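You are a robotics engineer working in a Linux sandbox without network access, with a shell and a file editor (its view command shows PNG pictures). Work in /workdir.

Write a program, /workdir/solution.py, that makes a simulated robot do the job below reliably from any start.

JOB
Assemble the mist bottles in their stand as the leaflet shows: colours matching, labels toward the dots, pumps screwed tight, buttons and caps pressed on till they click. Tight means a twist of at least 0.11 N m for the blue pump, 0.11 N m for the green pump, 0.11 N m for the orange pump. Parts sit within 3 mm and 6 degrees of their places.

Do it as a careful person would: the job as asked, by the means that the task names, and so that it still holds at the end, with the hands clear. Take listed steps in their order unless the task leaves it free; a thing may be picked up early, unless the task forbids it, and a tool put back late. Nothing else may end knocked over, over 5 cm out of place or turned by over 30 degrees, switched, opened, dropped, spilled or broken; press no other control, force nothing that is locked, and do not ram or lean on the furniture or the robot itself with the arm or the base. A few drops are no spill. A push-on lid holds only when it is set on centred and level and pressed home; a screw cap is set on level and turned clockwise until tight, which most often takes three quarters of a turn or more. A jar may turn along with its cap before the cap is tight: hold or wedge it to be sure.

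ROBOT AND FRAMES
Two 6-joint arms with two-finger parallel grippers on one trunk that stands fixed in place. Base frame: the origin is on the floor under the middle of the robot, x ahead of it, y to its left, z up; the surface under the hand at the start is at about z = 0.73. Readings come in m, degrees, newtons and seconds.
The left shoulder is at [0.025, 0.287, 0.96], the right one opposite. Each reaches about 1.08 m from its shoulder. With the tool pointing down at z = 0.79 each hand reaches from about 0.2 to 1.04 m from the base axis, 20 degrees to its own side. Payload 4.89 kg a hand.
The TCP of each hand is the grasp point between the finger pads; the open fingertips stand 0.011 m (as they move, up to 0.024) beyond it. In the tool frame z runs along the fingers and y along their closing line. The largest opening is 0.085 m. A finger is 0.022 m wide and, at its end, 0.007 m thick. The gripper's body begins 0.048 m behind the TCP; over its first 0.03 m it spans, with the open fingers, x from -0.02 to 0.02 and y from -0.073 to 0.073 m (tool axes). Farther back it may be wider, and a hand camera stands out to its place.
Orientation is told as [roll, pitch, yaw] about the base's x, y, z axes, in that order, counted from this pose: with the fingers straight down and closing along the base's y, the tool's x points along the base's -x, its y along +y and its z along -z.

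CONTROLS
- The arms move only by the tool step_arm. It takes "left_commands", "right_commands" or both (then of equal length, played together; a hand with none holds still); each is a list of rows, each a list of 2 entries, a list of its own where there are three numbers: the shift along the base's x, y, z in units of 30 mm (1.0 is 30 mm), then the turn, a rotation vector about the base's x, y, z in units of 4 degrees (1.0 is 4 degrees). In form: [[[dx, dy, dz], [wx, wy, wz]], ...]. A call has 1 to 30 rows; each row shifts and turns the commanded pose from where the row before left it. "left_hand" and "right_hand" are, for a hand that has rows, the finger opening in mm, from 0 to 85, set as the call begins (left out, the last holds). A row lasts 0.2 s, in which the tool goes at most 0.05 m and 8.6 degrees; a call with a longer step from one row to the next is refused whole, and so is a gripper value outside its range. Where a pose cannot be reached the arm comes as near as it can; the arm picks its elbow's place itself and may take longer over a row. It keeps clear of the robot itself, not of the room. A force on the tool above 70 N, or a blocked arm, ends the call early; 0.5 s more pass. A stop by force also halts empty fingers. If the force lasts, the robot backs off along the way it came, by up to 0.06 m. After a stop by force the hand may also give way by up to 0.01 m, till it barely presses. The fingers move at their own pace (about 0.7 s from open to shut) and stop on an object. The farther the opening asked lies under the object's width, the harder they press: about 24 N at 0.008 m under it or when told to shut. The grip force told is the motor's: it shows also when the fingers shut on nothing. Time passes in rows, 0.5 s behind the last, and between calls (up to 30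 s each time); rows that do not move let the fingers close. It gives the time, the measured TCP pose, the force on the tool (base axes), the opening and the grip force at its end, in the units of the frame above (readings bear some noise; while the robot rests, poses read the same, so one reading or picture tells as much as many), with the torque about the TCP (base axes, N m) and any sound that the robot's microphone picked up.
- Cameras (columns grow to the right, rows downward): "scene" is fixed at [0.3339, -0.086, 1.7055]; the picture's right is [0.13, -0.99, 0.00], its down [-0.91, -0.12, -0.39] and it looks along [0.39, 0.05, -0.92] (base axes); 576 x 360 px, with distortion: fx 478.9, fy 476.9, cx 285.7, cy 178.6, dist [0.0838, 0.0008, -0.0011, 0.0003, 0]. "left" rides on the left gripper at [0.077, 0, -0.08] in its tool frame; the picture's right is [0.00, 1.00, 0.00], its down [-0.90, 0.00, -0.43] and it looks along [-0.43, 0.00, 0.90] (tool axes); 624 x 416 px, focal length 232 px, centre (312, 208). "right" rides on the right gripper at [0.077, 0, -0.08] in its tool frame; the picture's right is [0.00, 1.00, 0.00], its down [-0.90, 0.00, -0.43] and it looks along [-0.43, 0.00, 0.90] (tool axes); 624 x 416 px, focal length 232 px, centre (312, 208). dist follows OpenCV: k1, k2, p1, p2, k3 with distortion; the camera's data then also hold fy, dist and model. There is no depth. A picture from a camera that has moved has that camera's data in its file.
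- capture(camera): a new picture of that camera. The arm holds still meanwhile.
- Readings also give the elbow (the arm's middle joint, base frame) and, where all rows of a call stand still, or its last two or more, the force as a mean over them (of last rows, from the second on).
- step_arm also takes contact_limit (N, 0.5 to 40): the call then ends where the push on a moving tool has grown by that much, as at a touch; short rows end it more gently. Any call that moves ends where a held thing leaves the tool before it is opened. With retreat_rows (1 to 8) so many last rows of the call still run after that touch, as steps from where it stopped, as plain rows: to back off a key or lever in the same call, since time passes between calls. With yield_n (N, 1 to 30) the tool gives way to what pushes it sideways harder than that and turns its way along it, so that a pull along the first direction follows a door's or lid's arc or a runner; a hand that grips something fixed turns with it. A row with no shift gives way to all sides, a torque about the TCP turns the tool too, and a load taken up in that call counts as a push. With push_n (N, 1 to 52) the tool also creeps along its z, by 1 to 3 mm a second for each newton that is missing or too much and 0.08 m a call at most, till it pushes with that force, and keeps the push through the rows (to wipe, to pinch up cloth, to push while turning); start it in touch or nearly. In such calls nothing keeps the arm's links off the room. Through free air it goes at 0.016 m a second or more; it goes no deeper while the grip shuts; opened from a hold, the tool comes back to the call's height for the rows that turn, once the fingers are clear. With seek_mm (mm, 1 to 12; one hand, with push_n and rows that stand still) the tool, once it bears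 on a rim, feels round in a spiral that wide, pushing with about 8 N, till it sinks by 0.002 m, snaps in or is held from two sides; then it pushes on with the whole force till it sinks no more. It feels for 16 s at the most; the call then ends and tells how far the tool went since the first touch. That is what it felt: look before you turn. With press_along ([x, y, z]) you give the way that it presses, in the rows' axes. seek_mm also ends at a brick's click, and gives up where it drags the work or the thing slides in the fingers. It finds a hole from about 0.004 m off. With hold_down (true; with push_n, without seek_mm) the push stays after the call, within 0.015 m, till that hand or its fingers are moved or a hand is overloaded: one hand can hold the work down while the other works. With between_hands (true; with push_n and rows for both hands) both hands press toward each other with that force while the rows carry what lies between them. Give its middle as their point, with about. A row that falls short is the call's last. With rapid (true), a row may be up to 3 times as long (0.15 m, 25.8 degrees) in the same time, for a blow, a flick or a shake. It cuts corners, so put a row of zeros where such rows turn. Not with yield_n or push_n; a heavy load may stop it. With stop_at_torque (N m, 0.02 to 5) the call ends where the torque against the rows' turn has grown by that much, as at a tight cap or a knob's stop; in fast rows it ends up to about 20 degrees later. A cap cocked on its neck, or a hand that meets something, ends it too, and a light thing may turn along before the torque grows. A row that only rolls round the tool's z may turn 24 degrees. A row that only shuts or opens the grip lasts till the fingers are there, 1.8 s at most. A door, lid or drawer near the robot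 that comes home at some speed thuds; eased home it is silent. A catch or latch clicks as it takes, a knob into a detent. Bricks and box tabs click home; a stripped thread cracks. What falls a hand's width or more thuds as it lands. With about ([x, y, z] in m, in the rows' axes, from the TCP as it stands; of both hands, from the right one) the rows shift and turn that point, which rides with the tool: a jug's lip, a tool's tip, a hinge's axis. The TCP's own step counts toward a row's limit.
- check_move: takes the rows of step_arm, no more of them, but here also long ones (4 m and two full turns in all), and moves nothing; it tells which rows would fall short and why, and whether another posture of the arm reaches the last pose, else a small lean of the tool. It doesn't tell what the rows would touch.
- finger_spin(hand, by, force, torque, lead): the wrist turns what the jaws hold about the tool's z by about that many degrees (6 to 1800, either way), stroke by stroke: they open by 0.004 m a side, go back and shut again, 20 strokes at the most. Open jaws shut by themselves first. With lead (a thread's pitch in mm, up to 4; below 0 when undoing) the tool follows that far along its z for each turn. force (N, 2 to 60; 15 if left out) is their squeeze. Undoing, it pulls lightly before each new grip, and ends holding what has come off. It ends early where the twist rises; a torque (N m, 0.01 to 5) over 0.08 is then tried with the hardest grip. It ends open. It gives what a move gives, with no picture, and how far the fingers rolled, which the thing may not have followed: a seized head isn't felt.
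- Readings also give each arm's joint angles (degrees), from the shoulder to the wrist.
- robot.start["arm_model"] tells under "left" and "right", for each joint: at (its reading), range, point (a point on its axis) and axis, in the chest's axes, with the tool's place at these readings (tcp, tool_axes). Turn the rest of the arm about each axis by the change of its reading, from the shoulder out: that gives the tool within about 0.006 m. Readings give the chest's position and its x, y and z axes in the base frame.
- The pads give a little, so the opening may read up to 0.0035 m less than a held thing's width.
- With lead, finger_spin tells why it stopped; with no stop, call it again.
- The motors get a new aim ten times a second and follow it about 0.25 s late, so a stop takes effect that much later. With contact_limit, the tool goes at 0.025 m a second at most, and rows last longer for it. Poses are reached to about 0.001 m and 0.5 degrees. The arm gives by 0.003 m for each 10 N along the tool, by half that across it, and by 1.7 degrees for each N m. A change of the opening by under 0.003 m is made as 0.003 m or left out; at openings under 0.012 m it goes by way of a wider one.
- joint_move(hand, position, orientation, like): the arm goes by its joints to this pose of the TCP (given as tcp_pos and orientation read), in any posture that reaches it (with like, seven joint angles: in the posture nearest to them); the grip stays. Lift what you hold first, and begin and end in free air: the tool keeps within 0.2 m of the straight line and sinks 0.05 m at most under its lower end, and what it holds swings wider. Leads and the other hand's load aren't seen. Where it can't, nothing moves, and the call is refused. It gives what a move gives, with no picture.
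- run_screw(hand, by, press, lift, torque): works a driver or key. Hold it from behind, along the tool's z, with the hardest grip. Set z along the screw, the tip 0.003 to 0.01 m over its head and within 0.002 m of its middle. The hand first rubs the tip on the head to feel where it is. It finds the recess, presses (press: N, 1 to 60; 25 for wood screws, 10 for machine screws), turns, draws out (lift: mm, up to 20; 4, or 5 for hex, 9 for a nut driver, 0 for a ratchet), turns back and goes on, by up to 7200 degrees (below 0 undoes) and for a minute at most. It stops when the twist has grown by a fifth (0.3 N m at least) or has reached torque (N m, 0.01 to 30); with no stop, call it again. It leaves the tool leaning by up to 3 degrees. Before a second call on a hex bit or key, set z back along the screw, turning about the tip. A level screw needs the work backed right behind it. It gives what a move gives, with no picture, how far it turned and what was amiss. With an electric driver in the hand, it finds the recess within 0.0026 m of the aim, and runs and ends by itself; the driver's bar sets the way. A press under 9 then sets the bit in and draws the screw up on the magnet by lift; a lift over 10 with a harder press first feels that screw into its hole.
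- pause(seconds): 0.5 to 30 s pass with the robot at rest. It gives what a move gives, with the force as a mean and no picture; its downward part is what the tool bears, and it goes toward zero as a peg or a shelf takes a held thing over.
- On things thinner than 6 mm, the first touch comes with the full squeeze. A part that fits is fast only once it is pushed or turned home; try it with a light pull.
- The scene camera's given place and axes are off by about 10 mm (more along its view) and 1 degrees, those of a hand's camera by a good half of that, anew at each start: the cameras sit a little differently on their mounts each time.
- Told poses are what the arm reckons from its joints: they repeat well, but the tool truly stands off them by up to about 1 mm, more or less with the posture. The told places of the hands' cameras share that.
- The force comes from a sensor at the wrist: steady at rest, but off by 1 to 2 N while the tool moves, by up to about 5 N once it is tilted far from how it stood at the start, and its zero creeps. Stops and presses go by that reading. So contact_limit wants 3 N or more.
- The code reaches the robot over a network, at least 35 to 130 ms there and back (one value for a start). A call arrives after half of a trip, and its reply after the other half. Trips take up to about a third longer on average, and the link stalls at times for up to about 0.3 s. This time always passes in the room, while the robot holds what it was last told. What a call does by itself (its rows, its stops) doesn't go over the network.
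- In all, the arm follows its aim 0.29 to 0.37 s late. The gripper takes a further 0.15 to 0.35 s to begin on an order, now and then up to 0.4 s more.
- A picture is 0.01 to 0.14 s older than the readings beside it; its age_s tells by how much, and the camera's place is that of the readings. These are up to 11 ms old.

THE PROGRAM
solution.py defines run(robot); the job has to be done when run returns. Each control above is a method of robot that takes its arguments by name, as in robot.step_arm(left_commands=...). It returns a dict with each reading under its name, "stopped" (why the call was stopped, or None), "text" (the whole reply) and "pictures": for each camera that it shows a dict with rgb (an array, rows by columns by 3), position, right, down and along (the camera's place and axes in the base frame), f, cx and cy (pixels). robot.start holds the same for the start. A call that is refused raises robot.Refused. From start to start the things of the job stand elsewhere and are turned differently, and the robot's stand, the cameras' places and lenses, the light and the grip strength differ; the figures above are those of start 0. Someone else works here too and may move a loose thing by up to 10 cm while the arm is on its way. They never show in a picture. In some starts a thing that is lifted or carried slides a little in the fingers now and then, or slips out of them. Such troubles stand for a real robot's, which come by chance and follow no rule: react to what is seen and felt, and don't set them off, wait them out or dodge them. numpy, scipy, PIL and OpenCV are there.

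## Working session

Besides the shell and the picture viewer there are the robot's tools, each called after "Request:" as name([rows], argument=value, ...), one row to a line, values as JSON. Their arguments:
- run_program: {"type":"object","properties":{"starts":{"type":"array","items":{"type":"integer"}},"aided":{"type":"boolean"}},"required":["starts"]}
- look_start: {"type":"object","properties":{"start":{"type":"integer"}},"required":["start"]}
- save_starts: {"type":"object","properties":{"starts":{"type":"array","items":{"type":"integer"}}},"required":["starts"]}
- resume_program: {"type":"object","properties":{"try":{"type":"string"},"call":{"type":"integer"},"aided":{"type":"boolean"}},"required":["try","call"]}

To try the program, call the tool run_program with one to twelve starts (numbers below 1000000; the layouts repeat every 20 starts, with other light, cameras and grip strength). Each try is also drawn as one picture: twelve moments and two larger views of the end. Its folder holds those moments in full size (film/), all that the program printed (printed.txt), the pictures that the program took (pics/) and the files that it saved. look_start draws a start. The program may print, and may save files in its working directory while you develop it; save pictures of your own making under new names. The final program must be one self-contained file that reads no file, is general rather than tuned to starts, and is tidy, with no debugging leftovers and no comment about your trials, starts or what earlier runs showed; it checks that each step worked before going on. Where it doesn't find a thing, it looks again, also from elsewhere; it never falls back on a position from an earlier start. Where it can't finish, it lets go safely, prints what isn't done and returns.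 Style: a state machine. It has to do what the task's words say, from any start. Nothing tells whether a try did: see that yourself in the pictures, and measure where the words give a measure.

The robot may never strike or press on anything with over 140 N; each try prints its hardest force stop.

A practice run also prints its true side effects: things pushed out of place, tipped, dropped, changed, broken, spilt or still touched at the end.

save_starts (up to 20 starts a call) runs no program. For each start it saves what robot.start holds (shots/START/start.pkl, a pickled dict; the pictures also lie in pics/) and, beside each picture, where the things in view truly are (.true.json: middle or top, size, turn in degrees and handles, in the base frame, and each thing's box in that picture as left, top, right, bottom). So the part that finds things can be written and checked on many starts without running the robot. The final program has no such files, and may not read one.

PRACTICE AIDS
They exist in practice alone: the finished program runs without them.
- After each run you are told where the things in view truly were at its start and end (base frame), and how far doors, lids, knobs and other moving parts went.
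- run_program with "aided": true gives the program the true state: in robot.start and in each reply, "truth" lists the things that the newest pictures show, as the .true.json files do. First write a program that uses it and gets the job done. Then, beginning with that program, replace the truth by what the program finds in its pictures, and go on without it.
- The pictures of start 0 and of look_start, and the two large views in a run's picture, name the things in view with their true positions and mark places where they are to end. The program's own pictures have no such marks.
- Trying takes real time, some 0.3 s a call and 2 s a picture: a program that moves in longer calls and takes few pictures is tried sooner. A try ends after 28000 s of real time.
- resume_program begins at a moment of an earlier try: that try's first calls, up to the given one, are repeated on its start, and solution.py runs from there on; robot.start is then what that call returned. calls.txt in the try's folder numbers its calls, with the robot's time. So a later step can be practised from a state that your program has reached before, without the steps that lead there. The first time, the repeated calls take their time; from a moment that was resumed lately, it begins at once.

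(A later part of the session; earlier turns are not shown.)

```bash
cd /workdir/dev; wc -l src/*; cat src/80_job.py
```

```text
    20 src/10_head.py
   116 src/20_geometry.py
   172 src/30_things.py
   198 src/40_arm.py
   349 src/50_vision.py
   246 src/60_parts.py
   291 src/70_planning.py
   606 src/80_job.py
    10 src/90_run.py
    31 src/99_collect.py
    21 src/99_dev.py
    57 src/99_drop.py
  2117 total
# ----------------------------------------------------------------------------------------- the job

State = enum.Enum("State", "FIND_BOARD CALIBRATE SURVEY CHOOSE LOOK PLAN PICK SET_DOWN FIT SCREW "
                           "INSPECT RECOVER FINISH")

LOOKOUTS = ((480, 250, 1060), (600, 200, 1080), (380, 330, 1080))
PARKING = (400, 450, 1030)
# Yaw, pitch and roll of the tool, and how far to the side of the picture the stand is.
CALIBRATION_VIEWS = ((0, -25, 0, 0.45), (0, 25, 0, -0.45), (75, 0, -20, 0.3), (-80, -25, 0, -0.5),
                     (-100, 20, 20, 0.5), (-160, -15, 0, 0))
STAND_BORNE_OUT = 0.65
BRACING_FORCE = 32.0
MAX_SETBACKS, MAX_JOLTS = 60, 4


def sameness(ways, target, views):
    """How much each direction from a target repeats those of some views."""
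    return sum(2 * np.exp((ways @ unit(view.eye - target) - 1) / 0.35) for view in views)


class Job:
    """The state machine. Each state is a method that does its step and names the next state."""

    def __init__(self, robot):
        self.robot = robot
        self.world = World()
        self.arms = [Arm(robot, "left"), Arm(robot, "right")]
        self.arm = self.arms[0]       # the one at work
        self.views = []               # the pictures since a part was last moved
        self.close_views = []         # those of them that were taken for the part at hand
        self.part = None
        self.aside = False            # whether it is only to be moved out of the way
        self.plan_made = None
        self.origin = None            # its pose when it was taken
        self.lookouts = list(LOOKOUTS)
        self.setbacks = 0
        self.stumbles = 0             # setbacks since the part was taken
        self.stuck = 0                # recoveries in a row that have failed

    # ---- moving

    def other(self, arm):
        return self.arms[arm is self.arms[0]]

    def planner(self, arm=None, failures=0):
        arm = arm or self.arm
        return Planner(self.world, arm, self.other(arm), failures)

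    def go(self, goal, opening=None, arm=None, settle=0):
        """Travel to a pose; the jaws narrow before the way and widen after it."""
        arm = arm or self.arm
        narrow = opening if opening is not None and opening < arm.opening - 3 else None
        doubt = 20 * (arm.jolts + (not self.world.slots))
        for margin in (ROUTE_MARGIN + doubt, ROUTE_MARGIN, 3.0):
            stops = self.planner(arm).route(goal, narrow or arm.opening, margin)
            if stops:
                break
        else:
            raise Setback(f"the {arm.name} arm finds no free way")
        arm.move(*stops, opening=narrow, settle=settle)
        if opening is not None and opening > arm.opening + 1:
            arm.set_jaws(opening)

    def park(self, arm):
        goal = tool_pose(np.multiply(PARKING, (1, arm.side, 1)))
        if length(place(arm.aim) - place(goal)) > 20:
            self.go(goal, arm=arm)

    def use(self, arm):
        self.park(self.other(arm))
        self.arm = arm

    def arm_near(self, point):
        return self.arm if abs(point[1]) < 60 else self.arms[int(point[1] < 0)]

    def let_go(self, pose):
        """Open the jaws and back off along the fingers; the part stays in the given pose."""
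        arm, part = self.arm, self.part
        arm.set_jaws(self.plan_made.width + PLAY)
        arm.load, arm.clicked = None, False
        part.held, part.pose, part.last_place = False, pose, place(pose)
        self.views, self.close_views = [], []
        arm.way_out = arm.aim @ shift(0, 0, -APPROACH)
        arm.back_off()

    # ---- seeing

    def snap(self, arm=None):
        """Take a picture; it also tells just where the tool stands."""
        arm = arm or self.arm
        picture = self.robot.capture(camera=arm.name)["pictures"][arm.name]
        screens = np.concatenate([self.planner(arm).other_arm(), arm.aim @ arm.load_boxes()])
        view = View(arm, picture, screens)
        arm.bias += 0.2 * (place(arm.measured()) - place(view.tool))
        arm.aim = view.tool
        self.views = self.views[-24:] + [view]
        return view

    def look_at(self, points, distances, cost, without=(), opening=40.0):
        """A picture of the points, if need be from farther off; None if there is no viewpoint."""
        opening = None if self.arm.load else min(self.arm.opening, opening)
        planner, width = self.planner(), opening or self.arm.opening
        for more in (0, 90):
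            tools = planner.viewpoints(points, np.add(distances, more), cost, width, without)
            for tool in tools[:12]:
                if planner.route(tool, width):
                    self.go(tool, opening, settle=2)
                    return self.snap()
            self.park(self.arm)
        return None

    def review(self):
        """Forget loose parts whose places are seen empty, and look for the unknown ones."""
        world = self.world
        for part in world.parts:
            if part.pose is not None and not part.mounted:
                if Finder(world, part, self.views[-1:]).is_gone(part.pose):
                    part.pose = None
        for kinds, colour in itertools.product(([BOTTLE], [PUMP, CAP, BUTTON]), COLOURS):
            finds = {part: Finder(world, part, self.views).search() for part in world.missing()
                     if part.kind in kinds and part.colour == colour}
            taken = []
            for part in sorted(finds, key=lambda part: -finds[part][0]):
                pose = finds[part][1]
                if pose is not None and any(length(place(pose) - other) < 60 for other in taken):
                    pose = Finder(world, part, self.views).search()[1]
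                if pose is not None:
                    part.pose, part.last_place = pose, place(pose)
                    taken.append(place(pose))

    def locate_stand(self):
        """Measure the stand from the front; if it has been moved, look for it."""
        world, earlier = self.world, []
        target, front = place(world.stand), world.stand[:3, :3] @ unit(Z - 1.2 * X)
        riders = [part for part in world.parts if part.mounted]
        points = carry(world.stand, ring(60, 0, 6) * (0.5, 1, 0))

        def cost(ways):
            return 4 * (1 - ways @ front) + sameness(ways, target, earlier)

        for distances in ((200, 240), (330, 380), (330, 380), (260, 330), (380, 450)):
            view = self.look_at(points, distances, cost, riders)
            if view is None:
                continue
            earlier.append(view)
            found = seek_stand(view, world.stand, world.part_boxes())[0]
            boxes = found @ inv(world.stand) @ world.part_boxes(set(world.parts) - set(riders))
            found = fit_stand([view], shift(0, 0, target[2] - found[2, 3]) @ found, boxes)[0]
            found, backing = check_stand(view, found, boxes)
            dev_note("located", place(found) - target, heading(found), backing)
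            if backing > STAND_BORNE_OUT - 0.04 * len(earlier):
                world.set_stand(found)
                return
        raise Setback("the stand is not to be found")

    def follow_stand(self, view):
        """Tell whether a picture shows the stand in its place; if not, find that place anew."""
        stand, backing = check_stand(view, self.world.stand, self.world.part_boxes())
        dev_note("stand", place(stand - self.world.stand), backing)
        if backing > STAND_BORNE_OUT:
            self.world.set_stand(stand)
        else:
            self.locate_stand()
        return backing > STAND_BORNE_OUT

    def is_gripping(self):
        return abs(self.arm.jaw_gap() - self.plan_made.width + 1) < 3.8

    def check_grip(self):
        if not self.is_gripping():
            raise Setback(f"the {self.part.name} is not in the hand")

    def follow_load(self, view):
        """Notice whether the part has slid in the fingers, along its weight as it was carried."""
        self.check_grip()
        part, pose = self.part, view.tool @ self.arm.hold
        down = -unit(pose[:3, :3] @ self.origin[2, :3] + Z)
        way = Finder(self.world, part, [view.of_load(part.colour)]).slide(pose, down)
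        if way:
            print(f"The {part.name} has slid in the fingers.")
            dev_note("slid", way)
            self.arm.hold = inv(view.tool) @ frame(way * down) @ pose

    def hover(self, target, rise):
        """Bring the part to wait above a target, which is asked for anew after each picture."""
        arm, stand_seen = self.arm, not self.plan_made.direct
        for _ in range(6):
            self.go(shift(0, 0, rise) @ target() @ inv(arm.hold), settle=2)
            view = self.snap()
            self.follow_load(view)
            if not stand_seen:
                self.follow_stand(view)
                stand_seen = True
            above = shift(0, 0, rise) @ target() @ inv(arm.hold)
            if length(place(above) - place(arm.aim)) < 4 and angle_between(above, arm.aim) < 3:
                return above
        raise Setback(f"the {self.part.name} does not come to rest over its place")

    # ---- the states

    def find_board(self):
        if not self.lookouts:
            print("The board and the stand were not found.")
            return State.FINISH
        lookout, self.views = self.lookouts.pop(0), []
        for arm in self.arms:
            arm.move(shift(0, 0, max(0, 1000 - arm.aim[2, 3])) @ arm.aim,
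                     tool_pose(np.multiply(lookout, (1, arm.side, 1))), settle=2)
            self.snap(arm)
        self.world.board = find_board(self.views)
        if self.world.board is None:
            return State.FIND_BOARD
        for view in self.views:
            view.arm.board_colour = board_colour(view, self.world.board)
        level = self.world.board[2, 3] + STAND_HEIGHT
        stand, backing = max((find_stand(view, level) for view in self.views),
                             key=lambda fit: fit[1])
        if backing < 0.35:
            return State.FIND_BOARD
        self.world.stand = shift(0, 0, level - stand[2, 3]) @ stand
        return State.CALIBRATE

    def calibrate(self):
        """Find out from views of the stand how each camera sits on its hand."""
        world = self.world
        for arm in self.arms:
            self.use(arm)
            for yaw, pitch, roll, aside in CALIBRATION_VIEWS:
                attitude = tool_pose(ORIGIN, yaw * arm.side, pitch, roll * arm.side)
                sight = unit(np.array([aside * arm.side, -0.3, 1]))
                spots = carry(attitude @ CAMERA, np.arange(180, 380, 15)[:, None] * sight)
                tools = frame(place(world.stand) - spots) @ attitude
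                tools = tools[arm.reaches(tools)]
                tools = tools[self.planner().is_free(tools, arm.opening, 20.0)]
                if len(tools) and self.planner().route(tools[0], arm.opening):
                    self.go(tools[0], settle=2)
                    self.snap()
            views = [view for view in self.views if view.arm is arm]
            stand, agreeing = calibrate(arm, views, world.stand)
            dev_note("calibrated", len(views), agreeing, place(stand), heading(stand), place(arm.mount))
            if agreeing < 5:
                arm.mount = np.eye(4)
                return State.FIND_BOARD
            if arm is self.arms[0]:
                world.stand = stand
            elif length(place(world.stand) - place(stand)) < 6:
                arm.offset = arm.offset + place(world.stand) - place(stand)
        world.slots = read_dots(self.views, world.stand)
        world.board[2, 3] = world.stand[2, 3] - STAND_HEIGHT
        world.board = fit_board(self.views, world.board, world.fixtures())[0]
        self.review()
        return State.SURVEY

    def survey(self):
        """Look wherever a missing part may lie unseen, the likeliest places first."""
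        world = self.world
        grid = place(shift(*np.mgrid[-330:211:20, -470:471:20], 0))
        cells = carry(world.board, grid)
        cells[..., 2] = world.height(cells.reshape(-1, 3)).reshape(grid.shape[:2]) + 7
        odds = np.exp(-length((np.abs(grid[..., :2]) - BOARD_HALF).clip(0)) / 150)
        odds[hidden(cells + 60 * Z, cells, world.fixtures()[len(RACK):])] = 0

        def nearness(part):
            if part.last_place is None:
                return 1.0
            return 0.05 + np.exp(-(length((cells - part.last_place)[..., :2]) / 130) ** 2)

        def cost(ways):
            return 2 * (1 - ways[:, 2]) + sameness(ways, target, earlier)

        for _ in range(12):
            if not world.missing():
                break
            chance = odds * sum(map(nearness, world.missing()))
            for view in self.views:
                chance *= 1 - 0.8 * view.sees(cells, world.things()) * ramp(
                    length(cells - view.eye), 480, 330)
            best = np.unravel_index((chance * gaussian_filter(chance, 3)).argmax(), chance.shape)
            target = cells[best]
            odds[length(cells - target) < 30] *= 0.3
            self.use(self.arm_near(target))
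            earlier = [view for view in self.views if view.sees(target[None], world.things())[0]]
            if not self.look_at(target + ring(6, 0, 4), (270, 330), cost, opening=FULL_OPENING):
                odds[length(cells - target) < 60] = 0
            self.review()
        for part in world.missing():
            print(f"The {part.name} was not found.")
            part.attempts += MAX_ATTEMPTS // 3 + 1
            if part.last_place is not None and part in world.due(part.kind):
                part.pose = world.seat(part)      # to be looked for there, too
        return State.CHOOSE

    def choose(self):
        """Take up the next part in the leaflet's order."""
        world = self.world
        self.close_views, self.aside = [], False
        for kind in KINDS:
            due = world.due(kind)
            if any(part.pose is None for part in due):
                return State.SURVEY
            if due:
                self.part = min(due, key=lambda part: (
                    part.attempts, length(place(part.pose) - place(world.stand) + 150 * X)))
                return State.SCREW if self.part.mounted else State.LOOK
            if any(part.kind is kind and part.done and not part.inspected for part in world.parts):
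                return State.INSPECT
        return State.FINISH

    def look(self):
        """Measure the part from close by, and see where its label or its hole is."""
        world, part = self.world, self.part
        if not self.close_views:
            self.use(self.arm_near(place(part.pose)))
        unseen = Finder(world, part, self.close_views).orient(part.pose)[2]

        def cost(ways):
            return (((np.degrees(np.arcsin(ways[:, 2])) - 48) / 25) ** 2
                    + sameness(ways, place(part.pose), self.close_views)
                    - 2 * ramp(ways @ unseen.T, 0.2, 0.6).sum(1))

        distances = (170, 210) if part.kind is BOTTLE else (120, 150, 190)
        view = self.look_at(carry(part.pose, part.kind.points[::4]), distances, cost, [part])
        if view is None or Finder(world, part, [view]).is_gone(part.pose):
            return self.lose_sight([part])
        self.close_views.append(view)
        finder = Finder(world, part, self.close_views)
        pose, backing = finder.fit(place(part.pose), SLIDE_AND_RISE)
        pose, sure, _ = finder.orient(pose)
        if len(self.close_views) > 1:
            pose, backing = refine(pose, SLIDE_AND_RISE, finder.measure, (2,))
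        dev_note("look", place(pose), slant(pose), backing, sure)
        if backing > BORNE_OUT:
            part.pose, part.last_place = pose, place(pose)
        if len(self.close_views) < (2 if backing > WELL_BORNE_OUT and sure > 0.8 else 4):
            return State.LOOK
        if backing > BORNE_OUT:
            return State.PLAN
        return self.lose_sight([other for other in world.parts
                                if other.colour == part.colour and not other.mounted])

    def lose_sight(self, parts):
        print(f"The {self.part.name} is not where it was seen.")
        self.part.attempts += 1
        for part in parts:
            part.pose = None
        self.views = self.views[-1:]
        self.review()
        return State.CHOOSE

    def plan(self):
        """Choose a grasp; where there is none, try the other arm, and then make room."""
        world, part = self.world, self.part
        part.attempts += 1
        for arm in (self.arm, self.other(self.arm)):
            if arm is not self.arm:
                self.use(arm)
            self.plan_made = self.planner(arm, part.attempts - 1).plan(part, self.aside)
            if self.plan_made:
                return State.PICK
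        print(f"There is no room to take the {part.name}.")
        near = [other for other in world.parts if other is not part and not other.mounted
                and other.pose is not None and other.kind is not PUMP
                and length(place(other.pose) - place(part.pose)) < 90]
        if part.attempts > 3 and near and not self.aside:
            self.part = min(near, key=lambda other: length(place(other.pose) - place(part.pose))
                            + 20 * other.attempts)
            self.close_views, self.aside = [], True
            return State.LOOK
        return State.CHOOSE

    def pick(self):
        arm, part, plan = self.arm, self.part, self.plan_made
        self.go(part.pose @ inv(plan.hold) @ shift(0, 0, -APPROACH), plan.opening, settle=2)
        pose, backing = Finder(self.world, part, [self.snap()]).follow(part.pose)
        dev_note("before", place(pose) - place(part.pose), angle_between(pose, part.pose), backing)
        if backing is not None and (backing < BORNE_OUT or length(place(pose - part.pose)) > 4):
            print(f"The {part.name} has moved.")
            self.close_views = []
            return State.LOOK
        part.pose, goal = pose, pose @ inv(plan.hold)
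        arm.way_out = goal @ shift(0, 0, -APPROACH)
        arm.move(goal @ shift(0, 0, -APPROACH + 12))
        left = arm.feel(goal)
        if left > 2.5:
            raise Setback(f"the fingers met something on their way to the {part.name}")
        if left:
            arm.move(arm.aim @ shift(0, 0, -0.7))
        arm.set_jaws(plan.width - SQUEEZE)
        self.check_grip()
        view = self.snap()
        arm.load, arm.hold, arm.clicked = part, plan.hold.copy(), False
        self.origin, self.stumbles = pose, 0
        arm.hold[[0, 2], 3] = place(inv(view.tool) @ pose)[[0, 2]]
        part.held, part.laid, part.pose, self.views = True, False, None, []
        arm.way_out = arm.aim @ shift(0, 0, -plan.draw)
        arm.back_off()
        self.check_grip()
        return State.FIT if plan.direct else State.SET_DOWN

    def set_down(self):
        """Stand or lay the part on a free spot; failing that, put it back where it was."""
        arm, part, rise = self.arm, self.part, 2 * HOVER
        self.plan_made = self.plan_made._replace(direct=False)
        self.follow_load(self.snap())
        target = self.planner().resting_place(part, arm.hold, self.plan_made.width)
        if target is None:
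            target, rise = self.origin, self.plan_made.draw
        arm.way_out = above = self.hover(lambda: target, rise)
        arm.move(above)
        left = arm.feel(shift(0, 0, -rise - 3) @ above, step=2.5)
        dev_note("set down", left)
        if left > 9 and self.stumbles < 2:
            raise Setback(f"the {part.name} met something on its way down")
        part.laid = target is not self.origin
        self.let_go(arm.aim @ arm.hold)
        return State.CHOOSE if self.aside or part.attempts >= MAX_ATTEMPTS else State.LOOK

    def fit(self):
        """Lower the part onto its seat, and press a button or a cap till it clicks."""
        world, arm, part, kind = self.world, self.arm, self.part, self.part.kind
        end = self.planner().seat_tool(part, arm.hold, self.plan_made.width)
        if end is None:
            print(f"The {part.name} cannot be seated as it is held.")
            return State.SET_DOWN
        spin = inv(world.seat(part)) @ end[0] @ arm.hold
        rise = kind.entry + HOVER
        arm.way_out = above = self.hover(lambda: world.seat(part) @ spin, rise)
        arm.move(above, settle=1)
        dev_aim(self)
        if not self.lower(shift(0, 0, -rise - 2) @ above):
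            self.plan_made = self.plan_made._replace(direct=kind is PUMP and not self.stumbles)
            raise Setback(f"the {part.name} does not go on")
        return self.leave_seated()

    def lower(self, goal):
        """Feel the way down to the seat; tell whether the part has got there."""
        arm, kind = self.arm, self.part.kind
        # A bottle that stops well inside its pocket stands on the bottom, and has only slid.
        home = kind.entry / 2 if kind is BOTTLE else 5.5
        left = arm.feel(shift(0, 0, 22) @ goal) if kind.entry > 28 else 0
        left = left + 22 if left else arm.feel(goal, step=2.0)
        dev_note("lowered", left, arm.read("contact_force"), arm.clicked)
        if left > home and not arm.clicked:
            arm.push(8.0, seek_mm=4)
            dev_note("sought", arm.reply["stopped"])
            left = arm.feel(frame((*place(arm.aim)[:2], goal[2, 3]), goal[:3, :3]), step=2.0)
            dev_note("lowered", left, arm.read("contact_force"), arm.clicked)
        for force in CLICK_FORCES if kind.bore and left <= home else ():
            if not arm.clicked:
                arm.push(force)
        return arm.clicked or not kind.bore and left <= home and self.is_gripping()

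    def leave_seated(self):
        part = self.part
        part.mounted, part.turned, part.done = True, 0.0, part.kind is not PUMP
        self.let_go(self.world.seat(part))
        return State.CHOOSE if part.done else State.SCREW

    def screw(self):
        """One hand holds the stand down while the other turns the pump until it is tight."""
        world, part = self.world, self.part
        part.attempts += 1
        self.reach_for_pump()
        arm, helper, again = self.arm, self.other(self.arm), part.turned > 0
        self.brace(helper)
        if again:
            # It may have gone on askew. Undoing it also lifts the bottle a little.
            before = place(arm.aim)
            arm.screw(-180, 2 * TIGHT_TORQUE)
            arm.feel(frame(before, arm.aim[:3, :3]), step=2.0)
        for _ in range(3):
            turned, tight = arm.screw(1.5 * THREAD_TURN, TIGHT_TORQUE)
            part.turned += turned
            if tight:
                break
        else:
            raise Setback(f"the {part.name} does not get tight")
        if part.turned < 0.85 * THREAD_TURN and not again:
            raise Setback(f"the {part.name} gets tight too soon")
        part.done = True
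        part.pose = world.seat(part)
        arm.set_jaws(2 * PUMP.radius + PLAY)
        arm.way_out = arm.aim @ shift(0, 0, -APPROACH)
        arm.back_off()
        helper.back_off()
        self.views = []
        return State.CHOOSE

    def reach_for_pump(self):
        """Put the open fingers round a pump that sits loose on its bottle."""
        world, part, width = self.world, self.part, 2 * PUMP.radius
        self.use(self.arm_near(place(part.pose)))
        arm = self.arm
        self.locate_stand()
        finder = Finder(world, part, self.views[-1:])
        pose, backing = max((finder.follow(shift(0, 0, -down) @ part.pose, rise=6.0)
                             for down in ((0, THREAD_TRAVEL) if part.turned else (0,))),
                            key=lambda fit: fit[1] or 0)
        dev_note("on bottle", place(pose - part.pose), backing)
        if backing is not None and backing < BORNE_OUT:
            part.mounted = False
            raise Setback(f"the {part.name} is not on its bottle")
        rise = pose[2, 3] - part.pose[2, 3]
        reach = fingertip(width) - PUMP.grip[1] + 0.5 + rise * (abs(rise) > 2)
        goal = world.seat(part) @ tool_pose(Z * reach)
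        self.go(goal @ shift(0, 0, -APPROACH), width + PLAY, settle=1)
        arm.way_out = arm.aim
        if arm.feel(goal) > 2.5:
            raise Setback(f"the fingers met something on their way to the {part.name}")

    def brace(self, helper):
        planner = self.planner(helper)
        for tool in planner.bracing_tools()[:10]:
            above = shift(0, 0, 12) @ tool
            outside = shift(0, 0, 25) @ tool @ shift(0, 0, -APPROACH)
            if planner.route(outside, BRACING_OPENING):
                self.go(outside, BRACING_OPENING, helper)
                helper.way_out = outside
                helper.move(above)
                left = helper.feel(shift(0, 0, -6) @ tool, step=2.5)
                dev_note("braced", left)
                if not 0 < left < 11:
                    raise Setback("the fingers do not meet the stand's top")
                helper.push(BRACING_FORCE, hold_down=True)
                return
        raise Setback("there is no room to hold the stand")

    def inspect(self):
        """See from the front that the topmost parts sit right; take up again any that doesn't."""
        world, earlier = self.world, []
        self.use(self.arm)
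        mounted = [part for part in world.parts if part.mounted]
        doubtful = {part: None for part in mounted if part.done and not part.inspected}
        while doubtful and len(earlier) < 3:
            points = np.array([place(part.pose) for part in mounted])
            front = world.stand[:3, :3] @ unit(np.array([-0.85, 0, 0.5]))
            view = self.look_at(points, (220, 270), lambda ways: 12 * (1 - ways @ front)
                                + 2 * sameness(ways, points.mean(0), earlier), mounted)
            if view is None:
                raise Setback("the stand cannot be seen from the front")
            earlier.append(view)
            if not self.follow_stand(view):
                view = self.views[-1]
            for part in list(doubtful):
                part.inspected, doubtful[part] = Finder(world, part, [view]).inspect()
                if part.inspected:
                    del doubtful[part]
        for part, pose in doubtful.items():
            print(f"The {part.name} does not sit right.")
            part.attempts += 3
            part.done, part.mounted = False, part.kind is PUMP and pose is not None
            part.pose, part.last_place = pose, place(part.pose)
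        return State.CHOOSE

    def recover(self):
        """Get the hands clear after a setback, and go on from what is then the case."""
        arm, part, dropped = self.arm, self.part, False
        if part:
            part.attempts += 1
        arm.step(arm.aim[None])
        if arm.load and arm.clicked:
            return self.leave_seated()
        if arm.load and not self.is_gripping():
            print(f"The {part.name} has slipped out of the fingers.")
            seat, here = self.world.seat(part), place(arm.aim @ arm.hold)
            part.pose = seat if length((here - place(seat))[:2]) < 30 else None
            arm.load, part.held, part.last_place = None, False, here
            self.views, self.close_views, dropped = [], [], True
        if arm.way_out is not None and not arm.load:
            arm.set_jaws(max(self.plan_made.opening, arm.jaw_gap()))
        for either in (arm, self.other(arm)):
            either.back_off()
        if dropped and part.pose is not None:
            return State.LOOK
        if not arm.load:
            return State.CHOOSE if self.world.slots else State.FIND_BOARD
        patient = self.stumbles < 3 and part.attempts < MAX_ATTEMPTS
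        return State.FIT if self.plan_made.direct and patient else State.SET_DOWN

    def after_setback(self, state):
        """After too many setbacks all parts are given up, so that a held one is put down."""
        self.setbacks += 1
        self.stumbles += 1
        self.stuck = self.stuck + 1 if state is State.RECOVER else 0
        for arm in self.arms if self.stuck > 2 else ():
            arm.way_out = None
        if sum(arm.jolts for arm in self.arms) >= MAX_JOLTS:
            self.setbacks = max(self.setbacks + 2, MAX_SETBACKS)
        if self.setbacks >= MAX_SETBACKS:
            for part in self.world.parts:
                part.attempts, part.inspected = MAX_ATTEMPTS, True
        if state is State.FINISH:
            return None
        return State.RECOVER if self.setbacks < MAX_SETBACKS + 5 else State.FINISH

    def finish(self):
        undone = [part.name for part in self.world.parts if not part.done]
        print("Not done: " + ", ".join(undone) if undone else "All three bottles are assembled.")
        if self.arm.load:
            self.arm.feel(shift(0, 0, TABLE_Z - self.arm.aim[2, 3]) @ self.arm.aim)
            self.let_go(self.arm.aim @ self.arm.hold)
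        if self.world.slots:
            for arm in (self.arm, self.other(self.arm)):
                self.park(arm)
```

```bash
cd /workdir/dev; cat src/10_head.py src/20_geometry.py src/30_things.py src/40_arm.py
```

```text
"""Assemble three mist bottles in their stand: bottles, then pumps, buttons and caps.

Lengths are in mm and angles in degrees. Poses are 4 x 4 matrices in the base frame. A box is the
4 x 4 matrix that maps the cube from -1 to 1 onto it.
"""
import copy
import enum
import itertools
from collections import namedtuple

import cv2
import numpy as np
from scipy.ndimage import gaussian_filter, uniform_filter1d
from scipy.spatial.transform import Rotation


class Setback(Exception):
    """A step did not work out."""


# ---------------------------------------------------------------------------------------- geometry

X, Y, Z = np.eye(3)
ORIGIN = np.zeros(3)
CUBE = np.array(list(itertools.product((-1.0, 1.0), repeat=3)))
NO_BOXES = np.zeros((0, 4, 4))
inv = np.linalg.inv


def length(vectors):
    return np.linalg.norm(vectors, axis=-1)


def unit(vectors):
    return vectors / np.maximum(length(vectors), 1e-9)[..., None]


def ramp(value, low, high):
    return np.clip((value - low) / (high - low), 0, 1)


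def frame(position, rotation=np.eye(3)):
    position = np.asarray(position, float)
    pose = np.zeros(np.broadcast_shapes(position.shape[:-1], rotation.shape[:-2]) + (4, 4))
    pose[..., :3, :3], pose[..., :3, 3], pose[..., 3, 3] = rotation, position, 1
    return pose


def shift(x, y, z):
    return frame(np.stack(np.broadcast_arrays(x, y, z), -1))


def turn(about, degrees):
    vectors = np.radians(degrees)[..., None] * about
    matrices = Rotation.from_rotvec(vectors.reshape(-1, 3)).as_matrix()
    return frame(ORIGIN, matrices.reshape(vectors.shape + (3,)))


def place(pose):
    return pose[..., :3, 3]


def axis(pose, index=2):
    return pose[..., :3, index]


def slant(pose):
    """How far a pose's z axis leans from straight up."""
    return np.degrees(np.arccos(np.clip(pose[..., 2, 2], -1, 1)))


def angle_between(a, b):
    trace = (a[..., :3, :3] * b[..., :3, :3]).sum((-1, -2))
    return np.degrees(np.arccos(np.clip((trace - 1) / 2, -1, 1)))


def carry(pose, points):
    return points @ np.swapaxes(pose[..., :3, :3], -1, -2) + pose[..., None, :3, 3]


def twisted(pose, twist):
    """The pose, shifted by twist[:3] and turned about its own origin by twist[3:]."""
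    rotation = Rotation.from_rotvec(twist[3:], degrees=True).as_matrix()
    return frame(place(pose) + twist[:3], rotation @ pose[:3, :3])


def tool_pose(position, yaw=0.0, pitch=0.0, roll=0.0):
    return frame(position) @ turn(Z, yaw) @ turn(Y, pitch) @ turn(X, roll) @ turn(Y, 180.0)


def box(x, y, z):
    """A box from its three ranges; a single number stands for a range from -it to it."""
    low, high = np.array([(-r, r) if np.isscalar(r) else sorted(r) for r in (x, y, z)], float).T
    return frame((low + high) / 2, np.diag((high - low) / 2))


def beam(start, end, across, half_width):
    """Boxes that run from start to end and stand out beyond both by their half width."""
    along = unit(end - start)
    sides = [across * half_width, np.cross(along, across) * half_width]
    return frame((start + end) / 2, np.stack(sides + [(end - start) / 2 + along * half_width], -1))


def corners(boxes):
    return carry(boxes, CUBE).reshape(-1, 3)


def clearance(bodies, obstacles, far=40.0):
    """The least gap, up to far, between each body (a stack of boxes) and the obstacles."""
    gaps = np.full(len(bodies), far)
    reach_b = np.abs(obstacles[:, :3, :3]).sum(-1)
    for first in range(0, len(bodies), 200):
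        chunk = bodies[first:first + 200]
        reach_a = np.abs(chunk[..., :3, :3]).sum(-1)
        apart = np.abs(place(chunk)[:, :, None] - place(obstacles)) - reach_a[:, :, None] - reach_b
        body, piece, other = np.nonzero(apart.max(-1) < far)
        a, b = chunk[body, piece], obstacles[other]
        edges_a, edges_b = (unit(np.swapaxes(m[:, :3, :3], 1, 2)) for m in (a, b))
        crossed = np.cross(edges_a[:, :, None], edges_b[:, None]).reshape(-1, 9, 3)
        normals = np.concatenate([edges_a, edges_b, unit(crossed + 1e-6 * edges_b[:, 2:])], 1)
        gap = np.abs(normals @ (place(a) - place(b))[..., None])[..., 0]
        gap -= np.abs(normals @ a[:, :3, :3]).sum(-1) + np.abs(normals @ b[:, :3, :3]).sum(-1)
        np.minimum.at(gaps, first + body, gap.max(-1))
    return gaps


def hidden(eyes, points, boxes):
    """Whether a box lies on the line from each eye to its point."""
    inverse = inv(boxes)
    start = np.einsum("bij,...j->...bi", inverse[:, :3, :3], eyes) + place(inverse)
    step = np.einsum("bij,...j->...bi", inverse[:, :3, :3], points - eyes) + 1e-12
    one, two = (-1 - start) / step, (1 - start) / step
    enter, leave = np.minimum(one, two).max(-1), np.maximum(one, two).min(-1)
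    return ((enter < leave) & (enter < 0.995) & (leave > 0)).any(-1)


# -------------------------------------------------------------------------------------- the things

COLOURS = ("blue", "green", "orange")
TABLE_Z = 730.0

# The board's frame lies in the middle of its top.
BOARD_HALF = np.array([160.0, 330.0])
BOARD_THICKNESS = 12.0
TABLE = box((-450, 400), 900, (-60, -BOARD_THICKNESS))
BOARD = box(BOARD_HALF[0], BOARD_HALF[1], (-BOARD_THICKNESS, 0))
RACK = shift(85, -225, 0) @ np.array([box(16, 83, (80, 88)),
                                      box(16, (75, 83), (0, 80)), box(16, (-83, -75), (0, 80))])
LEAFLET = np.array([shift(170, 0, -BOARD_THICKNESS) @ turn(Y, 27.0) @ box((0, 60), 212, (0, 302)),
                    box((400, 500), 900, (-60, 700))])
UNKNOWN_SPACE = box((-380, 200), 520, (0, 124))

# The stand's frame lies in the middle of its top, with the dots toward -x.
STAND_HALF = np.array([38.0, 98.0])
STAND_HEIGHT = 36.0
STAND = box(STAND_HALF[0], STAND_HALF[1], (-STAND_HEIGHT, 0))
SLOTS = (-62.0, 0.0, 62.0)
POCKET_X, POCKET_HALF = 6.0, 18.05
DOT_X, DOT_RADIUS = -25.0, 8.0

LABEL_SPAN = (-8.6, 29.5)     # along a bottle
TIGHT_TORQUE = 0.22
THREAD_LEAD, THREAD_TRAVEL = 3.0, 6.0
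THREAD_TURN = 360 * THREAD_TRAVEL / THREAD_LEAD
CLICK_FORCES = (20.0, 34.0)
MAX_ATTEMPTS = 16


def ring(radius, z, count=24):
    angles = np.arange(count) * 2 * np.pi / count
    return np.c_[radius * np.cos(angles), radius * np.sin(angles), np.full(count, float(z))]


def barrel(radius, bottom, top, chamfer):
    return np.r_[ring(radius, bottom), ring(radius, top - chamfer), ring(radius - chamfer, top)]


def rounded_block(half, rounding, half_length):
    edge = ring(rounding, 0, 12) @ turn(Z, 15.0)[:3, :3]
    edge += np.sign(edge) * (half - rounding)
    return np.r_[edge - half_length * Z, edge + half_length * Z]


class Kind:
    """A kind of part. Its frame lies in the middle of the body that the fingers take, z up as
    assembled and a bottle's label toward -x.

    pieces: half width, bottom and top of the body and of what is on it
    hulls: corner points of the convex solids that show its colour
    areas: the least and the greatest area of their outline
    seat: height of the frame over the stand's top when assembled
    entry: height over the seat at which the part is clear of what takes it
    grip: the point on the axis that the pads take, and how far the fingertips reach beyond it
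    bore: radius of the hole in its lower end
    """

    def __init__(self, name, pieces, hulls, areas, seat, entry, grip, bore=None, square=False):
        self.name, self.hulls, self.areas, self.seat = name, hulls, areas, seat
        self.entry, self.grip, self.bore, self.square = entry, grip, bore, square
        self.radius, _, self.half_length = pieces[0]
        self.boxes = np.array([box(half, half, (low, high)) for half, low, high in pieces])
        self.points = np.concatenate(hulls)


BOTTLE = Kind("bottle", [(17.5, -46, 46), (10, 46, 60)],
              [rounded_block(17.4, 2.5, 46), barrel(9.3, 46, 60, 0.3)], (1225, 4900),
              seat=18.0, entry=28.0, grip=(33.0, 9.5), square=True)
PUMP = Kind("pump", [(12.8, -9, 9), (8.75, 9, 18), (2.5, 18, 26), (1.5, -89, -9)],
            [barrel(12.7, -9, 9, 0.8), barrel(8.2, 9, 18, 0.8)], (500, 750),
            seat=73.5, entry=94.0, grip=(0.0, 7.0))
BUTTON = Kind("button", [(7, -7, 7)], [barrel(6.9, -7, 7, 0.7)], (154, 250),
              seat=99.0, entry=8.0, grip=(0.0, 4.5), bore=2.7)
CAP = Kind("cap", [(11, -14.5, 14.5)], [barrel(10.9, -14.4, 14.4, 1.1)], (380, 740),
           seat=97.0, entry=24.0, grip=(0.0, 7.0), bore=8.75)
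KINDS = (BOTTLE, PUMP, BUTTON, CAP)


class Part:
    def __init__(self, kind, colour):
        self.kind, self.colour = kind, colour
        self.name = f"{colour} {kind.name}"
        self.pose = None          # None while it is held or its place is unknown
        self.last_place = None
        self.held = False
        self.laid = False         # set down by the robot on a flat spot
        self.mounted = False      # on its column of the stand
        self.turned = 0.0         # how far the fingers have screwed it on
        self.done = False
        self.inspected = False
        self.attempts = 0


class World:
    """What is known of the board, the stand and the parts."""

    def __init__(self):
        self.board = None
        self.stand = None
        self.slots = {}
        self.parts = [Part(kind, colour) for kind in KINDS for colour in COLOURS]

    def missing(self):
        return [part for part in self.parts
                if part.pose is None and not part.held and part.attempts < MAX_ATTEMPTS]

    def due(self, kind):
        """The parts of a kind that are still to be done and have something to go on."""
        unready = {part.colour for part in self.parts
                   if KINDS.index(part.kind) < KINDS.index(kind) and not part.done}
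        return [part for part in self.parts if part.kind is kind and not part.done
                and part.colour not in unready and part.attempts < MAX_ATTEMPTS]

    def seat(self, part):
        rise = THREAD_TRAVEL if part.kind is PUMP and not part.done else 0.0
        return self.stand @ shift(POCKET_X, self.slots[part.colour], part.kind.seat + rise)

    def set_stand(self, pose):
        self.stand = pose
        for part in self.parts:
            if part.mounted:
                part.pose = self.seat(part)

    def floor(self):
        return self.board @ np.array([TABLE, BOARD])

    def fixtures(self):
        stand = NO_BOXES if self.stand is None else self.stand @ STAND[None]
        return np.concatenate([self.board @ RACK, self.board @ LEAFLET, stand])

    def part_boxes(self, without=()):
        return np.concatenate([NO_BOXES] + [part.pose @ part.kind.boxes for part in self.parts
                                            if part.pose is not None and part not in without])

    def things(self, without=()):
        return np.concatenate([self.fixtures(), self.part_boxes(without)])

    def unknown_space(self):
        """While a bottle is missing, all the room that it might take."""
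        lost = any(part.kind is BOTTLE and part.pose is None and not part.held
                   for part in self.parts)
        return self.board @ UNKNOWN_SPACE[None] if lost else NO_BOXES

    def column(self, part):
        """The stand and the mounted parts that a part goes on."""
        others = [other for other in self.parts
                  if other is part or other.colour != part.colour or not other.mounted]
        return np.concatenate([self.stand @ STAND[None], self.part_boxes(others)])

    def beneath(self, part):
        """The things that lie straight under a part's middle."""
        things = self.things([part])
        local = carry(inv(things), place(part.pose)[None])[:, 0]
        return things[(np.abs(local[:, :2]) < 1).all(1) & (local[:, 2] > 1)]

    def height(self, points):
        """The height of the board or the table under each point."""
        local = carry(inv(self.board), np.atleast_2d(points))
        on_board = (np.abs(local[:, :2]) <= BOARD_HALF).all(1)
        return self.board[2, 3] - np.where(on_board, 0.0, BOARD_THICKNESS)

    def same_colour(self, part):
        """Corner points of the other known things in the colour of a part."""
        hulls = [carry(other.pose, hull) for other in self.parts for hull in other.kind.hulls
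                 if other is not part and other.colour == part.colour and other.pose is not None]
        dot = self.stand @ shift(DOT_X, self.slots[part.colour], 0)
        return hulls + [carry(dot, ring(DOT_RADIUS, 0))]


# ---------------------------------------------------------------------------------------- the arms

UPPER_ARM, FOREARM = 425.0, 392.0
WRIST_BACK, WRIST_OFFSET, WRIST_LINK = 242.0, 134.0, 100.0
REACH = (260.0, 800.0)
CROSS_REACH = 260.0           # of the wrist into the other arm's half
TRUNK = 160.0                 # how far the wrist keeps from its axis
SPIN_LIMIT = 165.0
FULL_OPENING = 85.0
SQUEEZE = 8.0
TOUCH_FORCE = 5.0
GIVE = 0.47                   # for each newton of a push
CAMERA = shift(77, 0, -80) @ turn(Y, -np.degrees(np.arcsin(0.43))) @ turn(Z, 90.0)
HOUSING = np.array([box(40, 44, (-200, -80)), box((-57, -30), 20, (-122, -79)),
                    box((30, 102), 18, (-125, -77)), box(45, 45, (-300, -142))])


def fingertip(opening):
    """How far the fingertips stand beyond the TCP."""
    return np.sqrt(56.9 ** 2 - (opening / 2 - 5.59) ** 2) - 32.2


def finger_boxes(opening):
    inner, tip = opening / 2, fingertip(opening)
    boxes = [box(20, 63 + 0.12 * opening, (-100, -46)), box(20, inner + 20, (-62, -28))]
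    for side in (-1, 1):
        for half_x, outer, near, far in ((11, 7, 0, 38), (11, 13, 5, 45), (14, 20, 30, 45),
                                         (14, 32, 37, 70)):
            span = side * np.array([inner, inner + outer])
            boxes.append(box(half_x, span, (tip - far, tip - near)))
    return np.array(boxes)


class Arm:
    """One arm with its hand and camera: where it can go, and the commands that take it there."""

    def __init__(self, robot, name):
        self.robot, self.name = robot, name
        self.side = 1 if name == "left" else -1
        self.shoulder = 1000 * np.array(robot.start["chest position"]) + (60, 420 * self.side, 0)
        self.reply = robot.start
        self.offset = np.zeros(3)     # makes the places of its camera agree with the other arm's
        self.bias = np.zeros(3)       # of the told TCP against the one that the pictures imply
        self.aim = self.measured()
        self.opening = FULL_OPENING
        self.mount = np.eye(4)        # the true camera in the frame of the told one
        self.board_colour = None
        self.load = None              # the part in the hand
        self.hold = None              # its pose in the tool frame
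        self.way_out = None           # where to back off to while the hand is among things
        self.clicked = False          # whether the part in the hand has been heard to click
        self.sunk = 0.0               # how far a push has left the commanded pose under the tool
        self.jolts = 0                # stops by force

    def read(self, name):
        return np.array(self.reply[f"{self.name}_{name}"], float)

    def measured(self):
        roll, pitch, yaw = self.read("orientation")
        return tool_pose(1000 * self.read("tcp_pos") - self.bias, yaw, pitch, roll)

    def jaw_gap(self):
        return 1000 * float(self.read("opening"))

    def wrist(self, positions, fingers):
        """The wrist's centre, the normal of the arm's plane and the middle wrist joint's axis."""
        centre = positions - WRIST_BACK * fingers
        out = centre - self.shoulder
        offset = np.arcsin(np.minimum(WRIST_OFFSET / length(out[..., :2]), 1))
        azimuth = np.arctan2(out[..., 1], out[..., 0]) + self.side * offset
        normal = np.stack([-np.sin(azimuth), np.cos(azimuth), 0 * azimuth], -1)
        return centre, normal, unit(np.cross(fingers, normal))

    def spin(self, tools):
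        """The angle of the last joint."""
        _, _, forward = self.wrist(place(tools), axis(tools))
        sine, cosine = ((forward * axis(tools, k)).sum(-1) for k in (1, 0))
        return np.degrees(np.arctan2(-sine, -cosine))

    def reaches(self, tools):
        centre, normal, forward = self.wrist(place(tools), axis(tools))
        span = length(centre - WRIST_LINK * forward + self.side * WRIST_OFFSET * normal
                      - self.shoulder)
        return ((span > REACH[0]) & (span < REACH[1]) & (np.abs(self.spin(tools)) < SPIN_LIMIT)
                & (np.abs((axis(tools) * normal).sum(-1)) < 0.9)
                & (self.side * centre[..., 1] > -CROSS_REACH) & (length(centre[..., :2]) > TRUNK))

    def body(self, tools, opening=None, extra=NO_BOXES):
        """The boxes of the hand and the links for each tool pose; extra ones ride on the tool."""
        opening = self.opening if opening is None else opening
        hand = tools[:, None] @ np.concatenate([finger_boxes(opening), HOUSING, extra])
        centre, normal, forward = self.wrist(place(tools), axis(tools))
        outward = self.side * WRIST_OFFSET * normal
        knee = centre - WRIST_LINK * forward
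        line = knee + outward - self.shoulder
        span = length(line)[:, None]
        along = np.minimum((span ** 2 + UPPER_ARM ** 2 - FOREARM ** 2) / (2 * span), UPPER_ARM)
        elbow = (self.shoulder + along * unit(line)
                 + np.sqrt(UPPER_ARM ** 2 - along ** 2) * np.cross(unit(line), normal))
        links = [beam(centre, knee, normal, 50), beam(knee, knee + outward, forward, 50),
                 beam(knee + outward, elbow, normal, 50),
                 beam(self.shoulder - outward, elbow - outward, normal, 62)]
        return np.concatenate([hand, np.stack(links, 1)], 1)

    def load_boxes(self):
        return NO_BOXES if self.load is None else self.hold @ self.load.kind.boxes

    def path(self, start, goal, step, angle):
        """Tool poses on a straight line, along which the last joint turns evenly."""
        spins = self.spin(start), self.spin(goal)
        swing = np.degrees(np.arccos(np.clip(axis(start) @ axis(goal), -1, 1)))
        count = max(length(place(goal) - place(start)) / step,
                    np.hypot(swing, spins[1] - spins[0]) / angle, 1)
        for count in itertools.count(int(np.ceil(count))):
            share = np.linspace(0, 1, count + 1)[:, None]
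            positions = place(start) + share * (place(goal) - place(start))
            fingers = unit(axis(start) + share * (axis(goal) - axis(start)))
            forward = self.wrist(positions, fingers)[2]
            spin = np.radians(spins[0] + share * (spins[1] - spins[0]))
            x = -np.cos(spin) * forward + np.sin(spin) * np.cross(fingers, forward)
            tools = frame(positions, np.stack([x, np.cross(fingers, x), fingers], -1))
            if angle_between(tools[1:], tools[:-1]).max() <= angle or count > 300:
                return tools[1:]

    def step(self, tools, **options):
        """One call that takes the commanded pose through the given ones."""
        before = np.concatenate([self.aim[None], tools[:-1]])
        turns = Rotation.from_matrix((tools @ inv(before))[:, :3, :3]).as_rotvec(degrees=True)
        rows = np.stack([(place(tools) - place(before)) / 30, turns / 4], 1)
        self.reply = self.robot.step_arm(**{f"{self.name}_commands": rows.tolist()}, **options)
        self.aim = tools[-1]
        self.clicked |= any(word in str(self.reply.get("heard")) for word in ("snap", "click"))
        self.jolts += "passed its limit" in str(self.reply["stopped"])
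        return self.reply["stopped"]

    def move(self, *stops, opening=None, step=45.0, settle=0):
        """Go through the stops in free air."""
        options, tools, last = {}, [], self.aim
        if opening is not None:
            options[f"{self.name}_hand"] = self.opening = float(opening)
        for stop in stops:
            tools += [last] * bool(tools) + list(self.path(last, stop, step, 8.0))
            last = stop
        tools += [last] * settle
        for first in range(0, len(tools), 30):
            stopped = self.step(np.array(tools[first:first + 30]), **options)
            if stopped:
                self.aim = self.measured()
                raise Setback(f"the {self.name} arm was stopped: {stopped}")
        if length(place(self.measured()) - place(last)) > 12:
            self.aim = self.measured()
            raise Setback(f"the {self.name} arm did not arrive")

    def feel(self, goal, force=TOUCH_FORCE, step=4.0):
        """Go slowly on a straight line until something is touched; tell the way that is left."""
        way = unit(place(goal) - place(self.aim))
        at_rest = self.read("contact_force")
        left = (place(goal) - place(self.aim)) @ way
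        while left > 0.3:
            stopped = self.step(self.path(self.aim, goal, step, 2.0)[:30], contact_limit=force)
            before, left = left, (place(goal) - place(self.aim)) @ way
            if stopped:
                left = (place(goal) - place(self.measured())) @ way
                self.aim = frame(place(goal) - left * way, goal[:3, :3])
                if "as much as was asked" not in stopped:
                    raise Setback(f"the {self.name} arm was stopped: {stopped}")
                pressing = length(self.read("contact_force") - at_rest) > force / 2
                if pressing or self.clicked or before - left < 1:
                    return left
        return 0.0

    def push(self, force, **options):
        """Press straight down with the given force."""
        self.step(np.array([self.aim] * 5), push_n=force, press_along=[0, 0, -1], **options)
        self.aim, self.sunk = frame(place(self.measured()), self.aim[:3, :3]), GIVE * force

    def set_jaws(self, opening):
        self.step(self.aim[None], **{f"{self.name}_hand": float(opening)})
        self.opening = self.jaw_gap()

    def back_off(self):
        """End a push, and leave the things that the hand is among."""
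        if self.sunk:
            self.step(np.array([shift(0, 0, self.sunk + 6) @ self.aim] * 2))
            self.aim, self.sunk = self.measured(), 0.0
        if self.way_out is not None:
            self.move(self.way_out)
            self.way_out = None

    def screw(self, degrees, torque):
        """Turn what is between the jaws along its thread; tell how far, and whether it is tight."""
        self.reply = self.robot.finger_spin(hand=self.name, by=degrees, torque=torque,
                                            lead=THREAD_LEAD if degrees > 0 else -THREAD_LEAD)
        self.aim, self.opening = self.measured(), self.jaw_gap()
        dev_note("screwed", self.reply["fingers rolled"])
        return abs(self.reply["fingers rolled"]), "torque asked for" in self.reply["text"]
```

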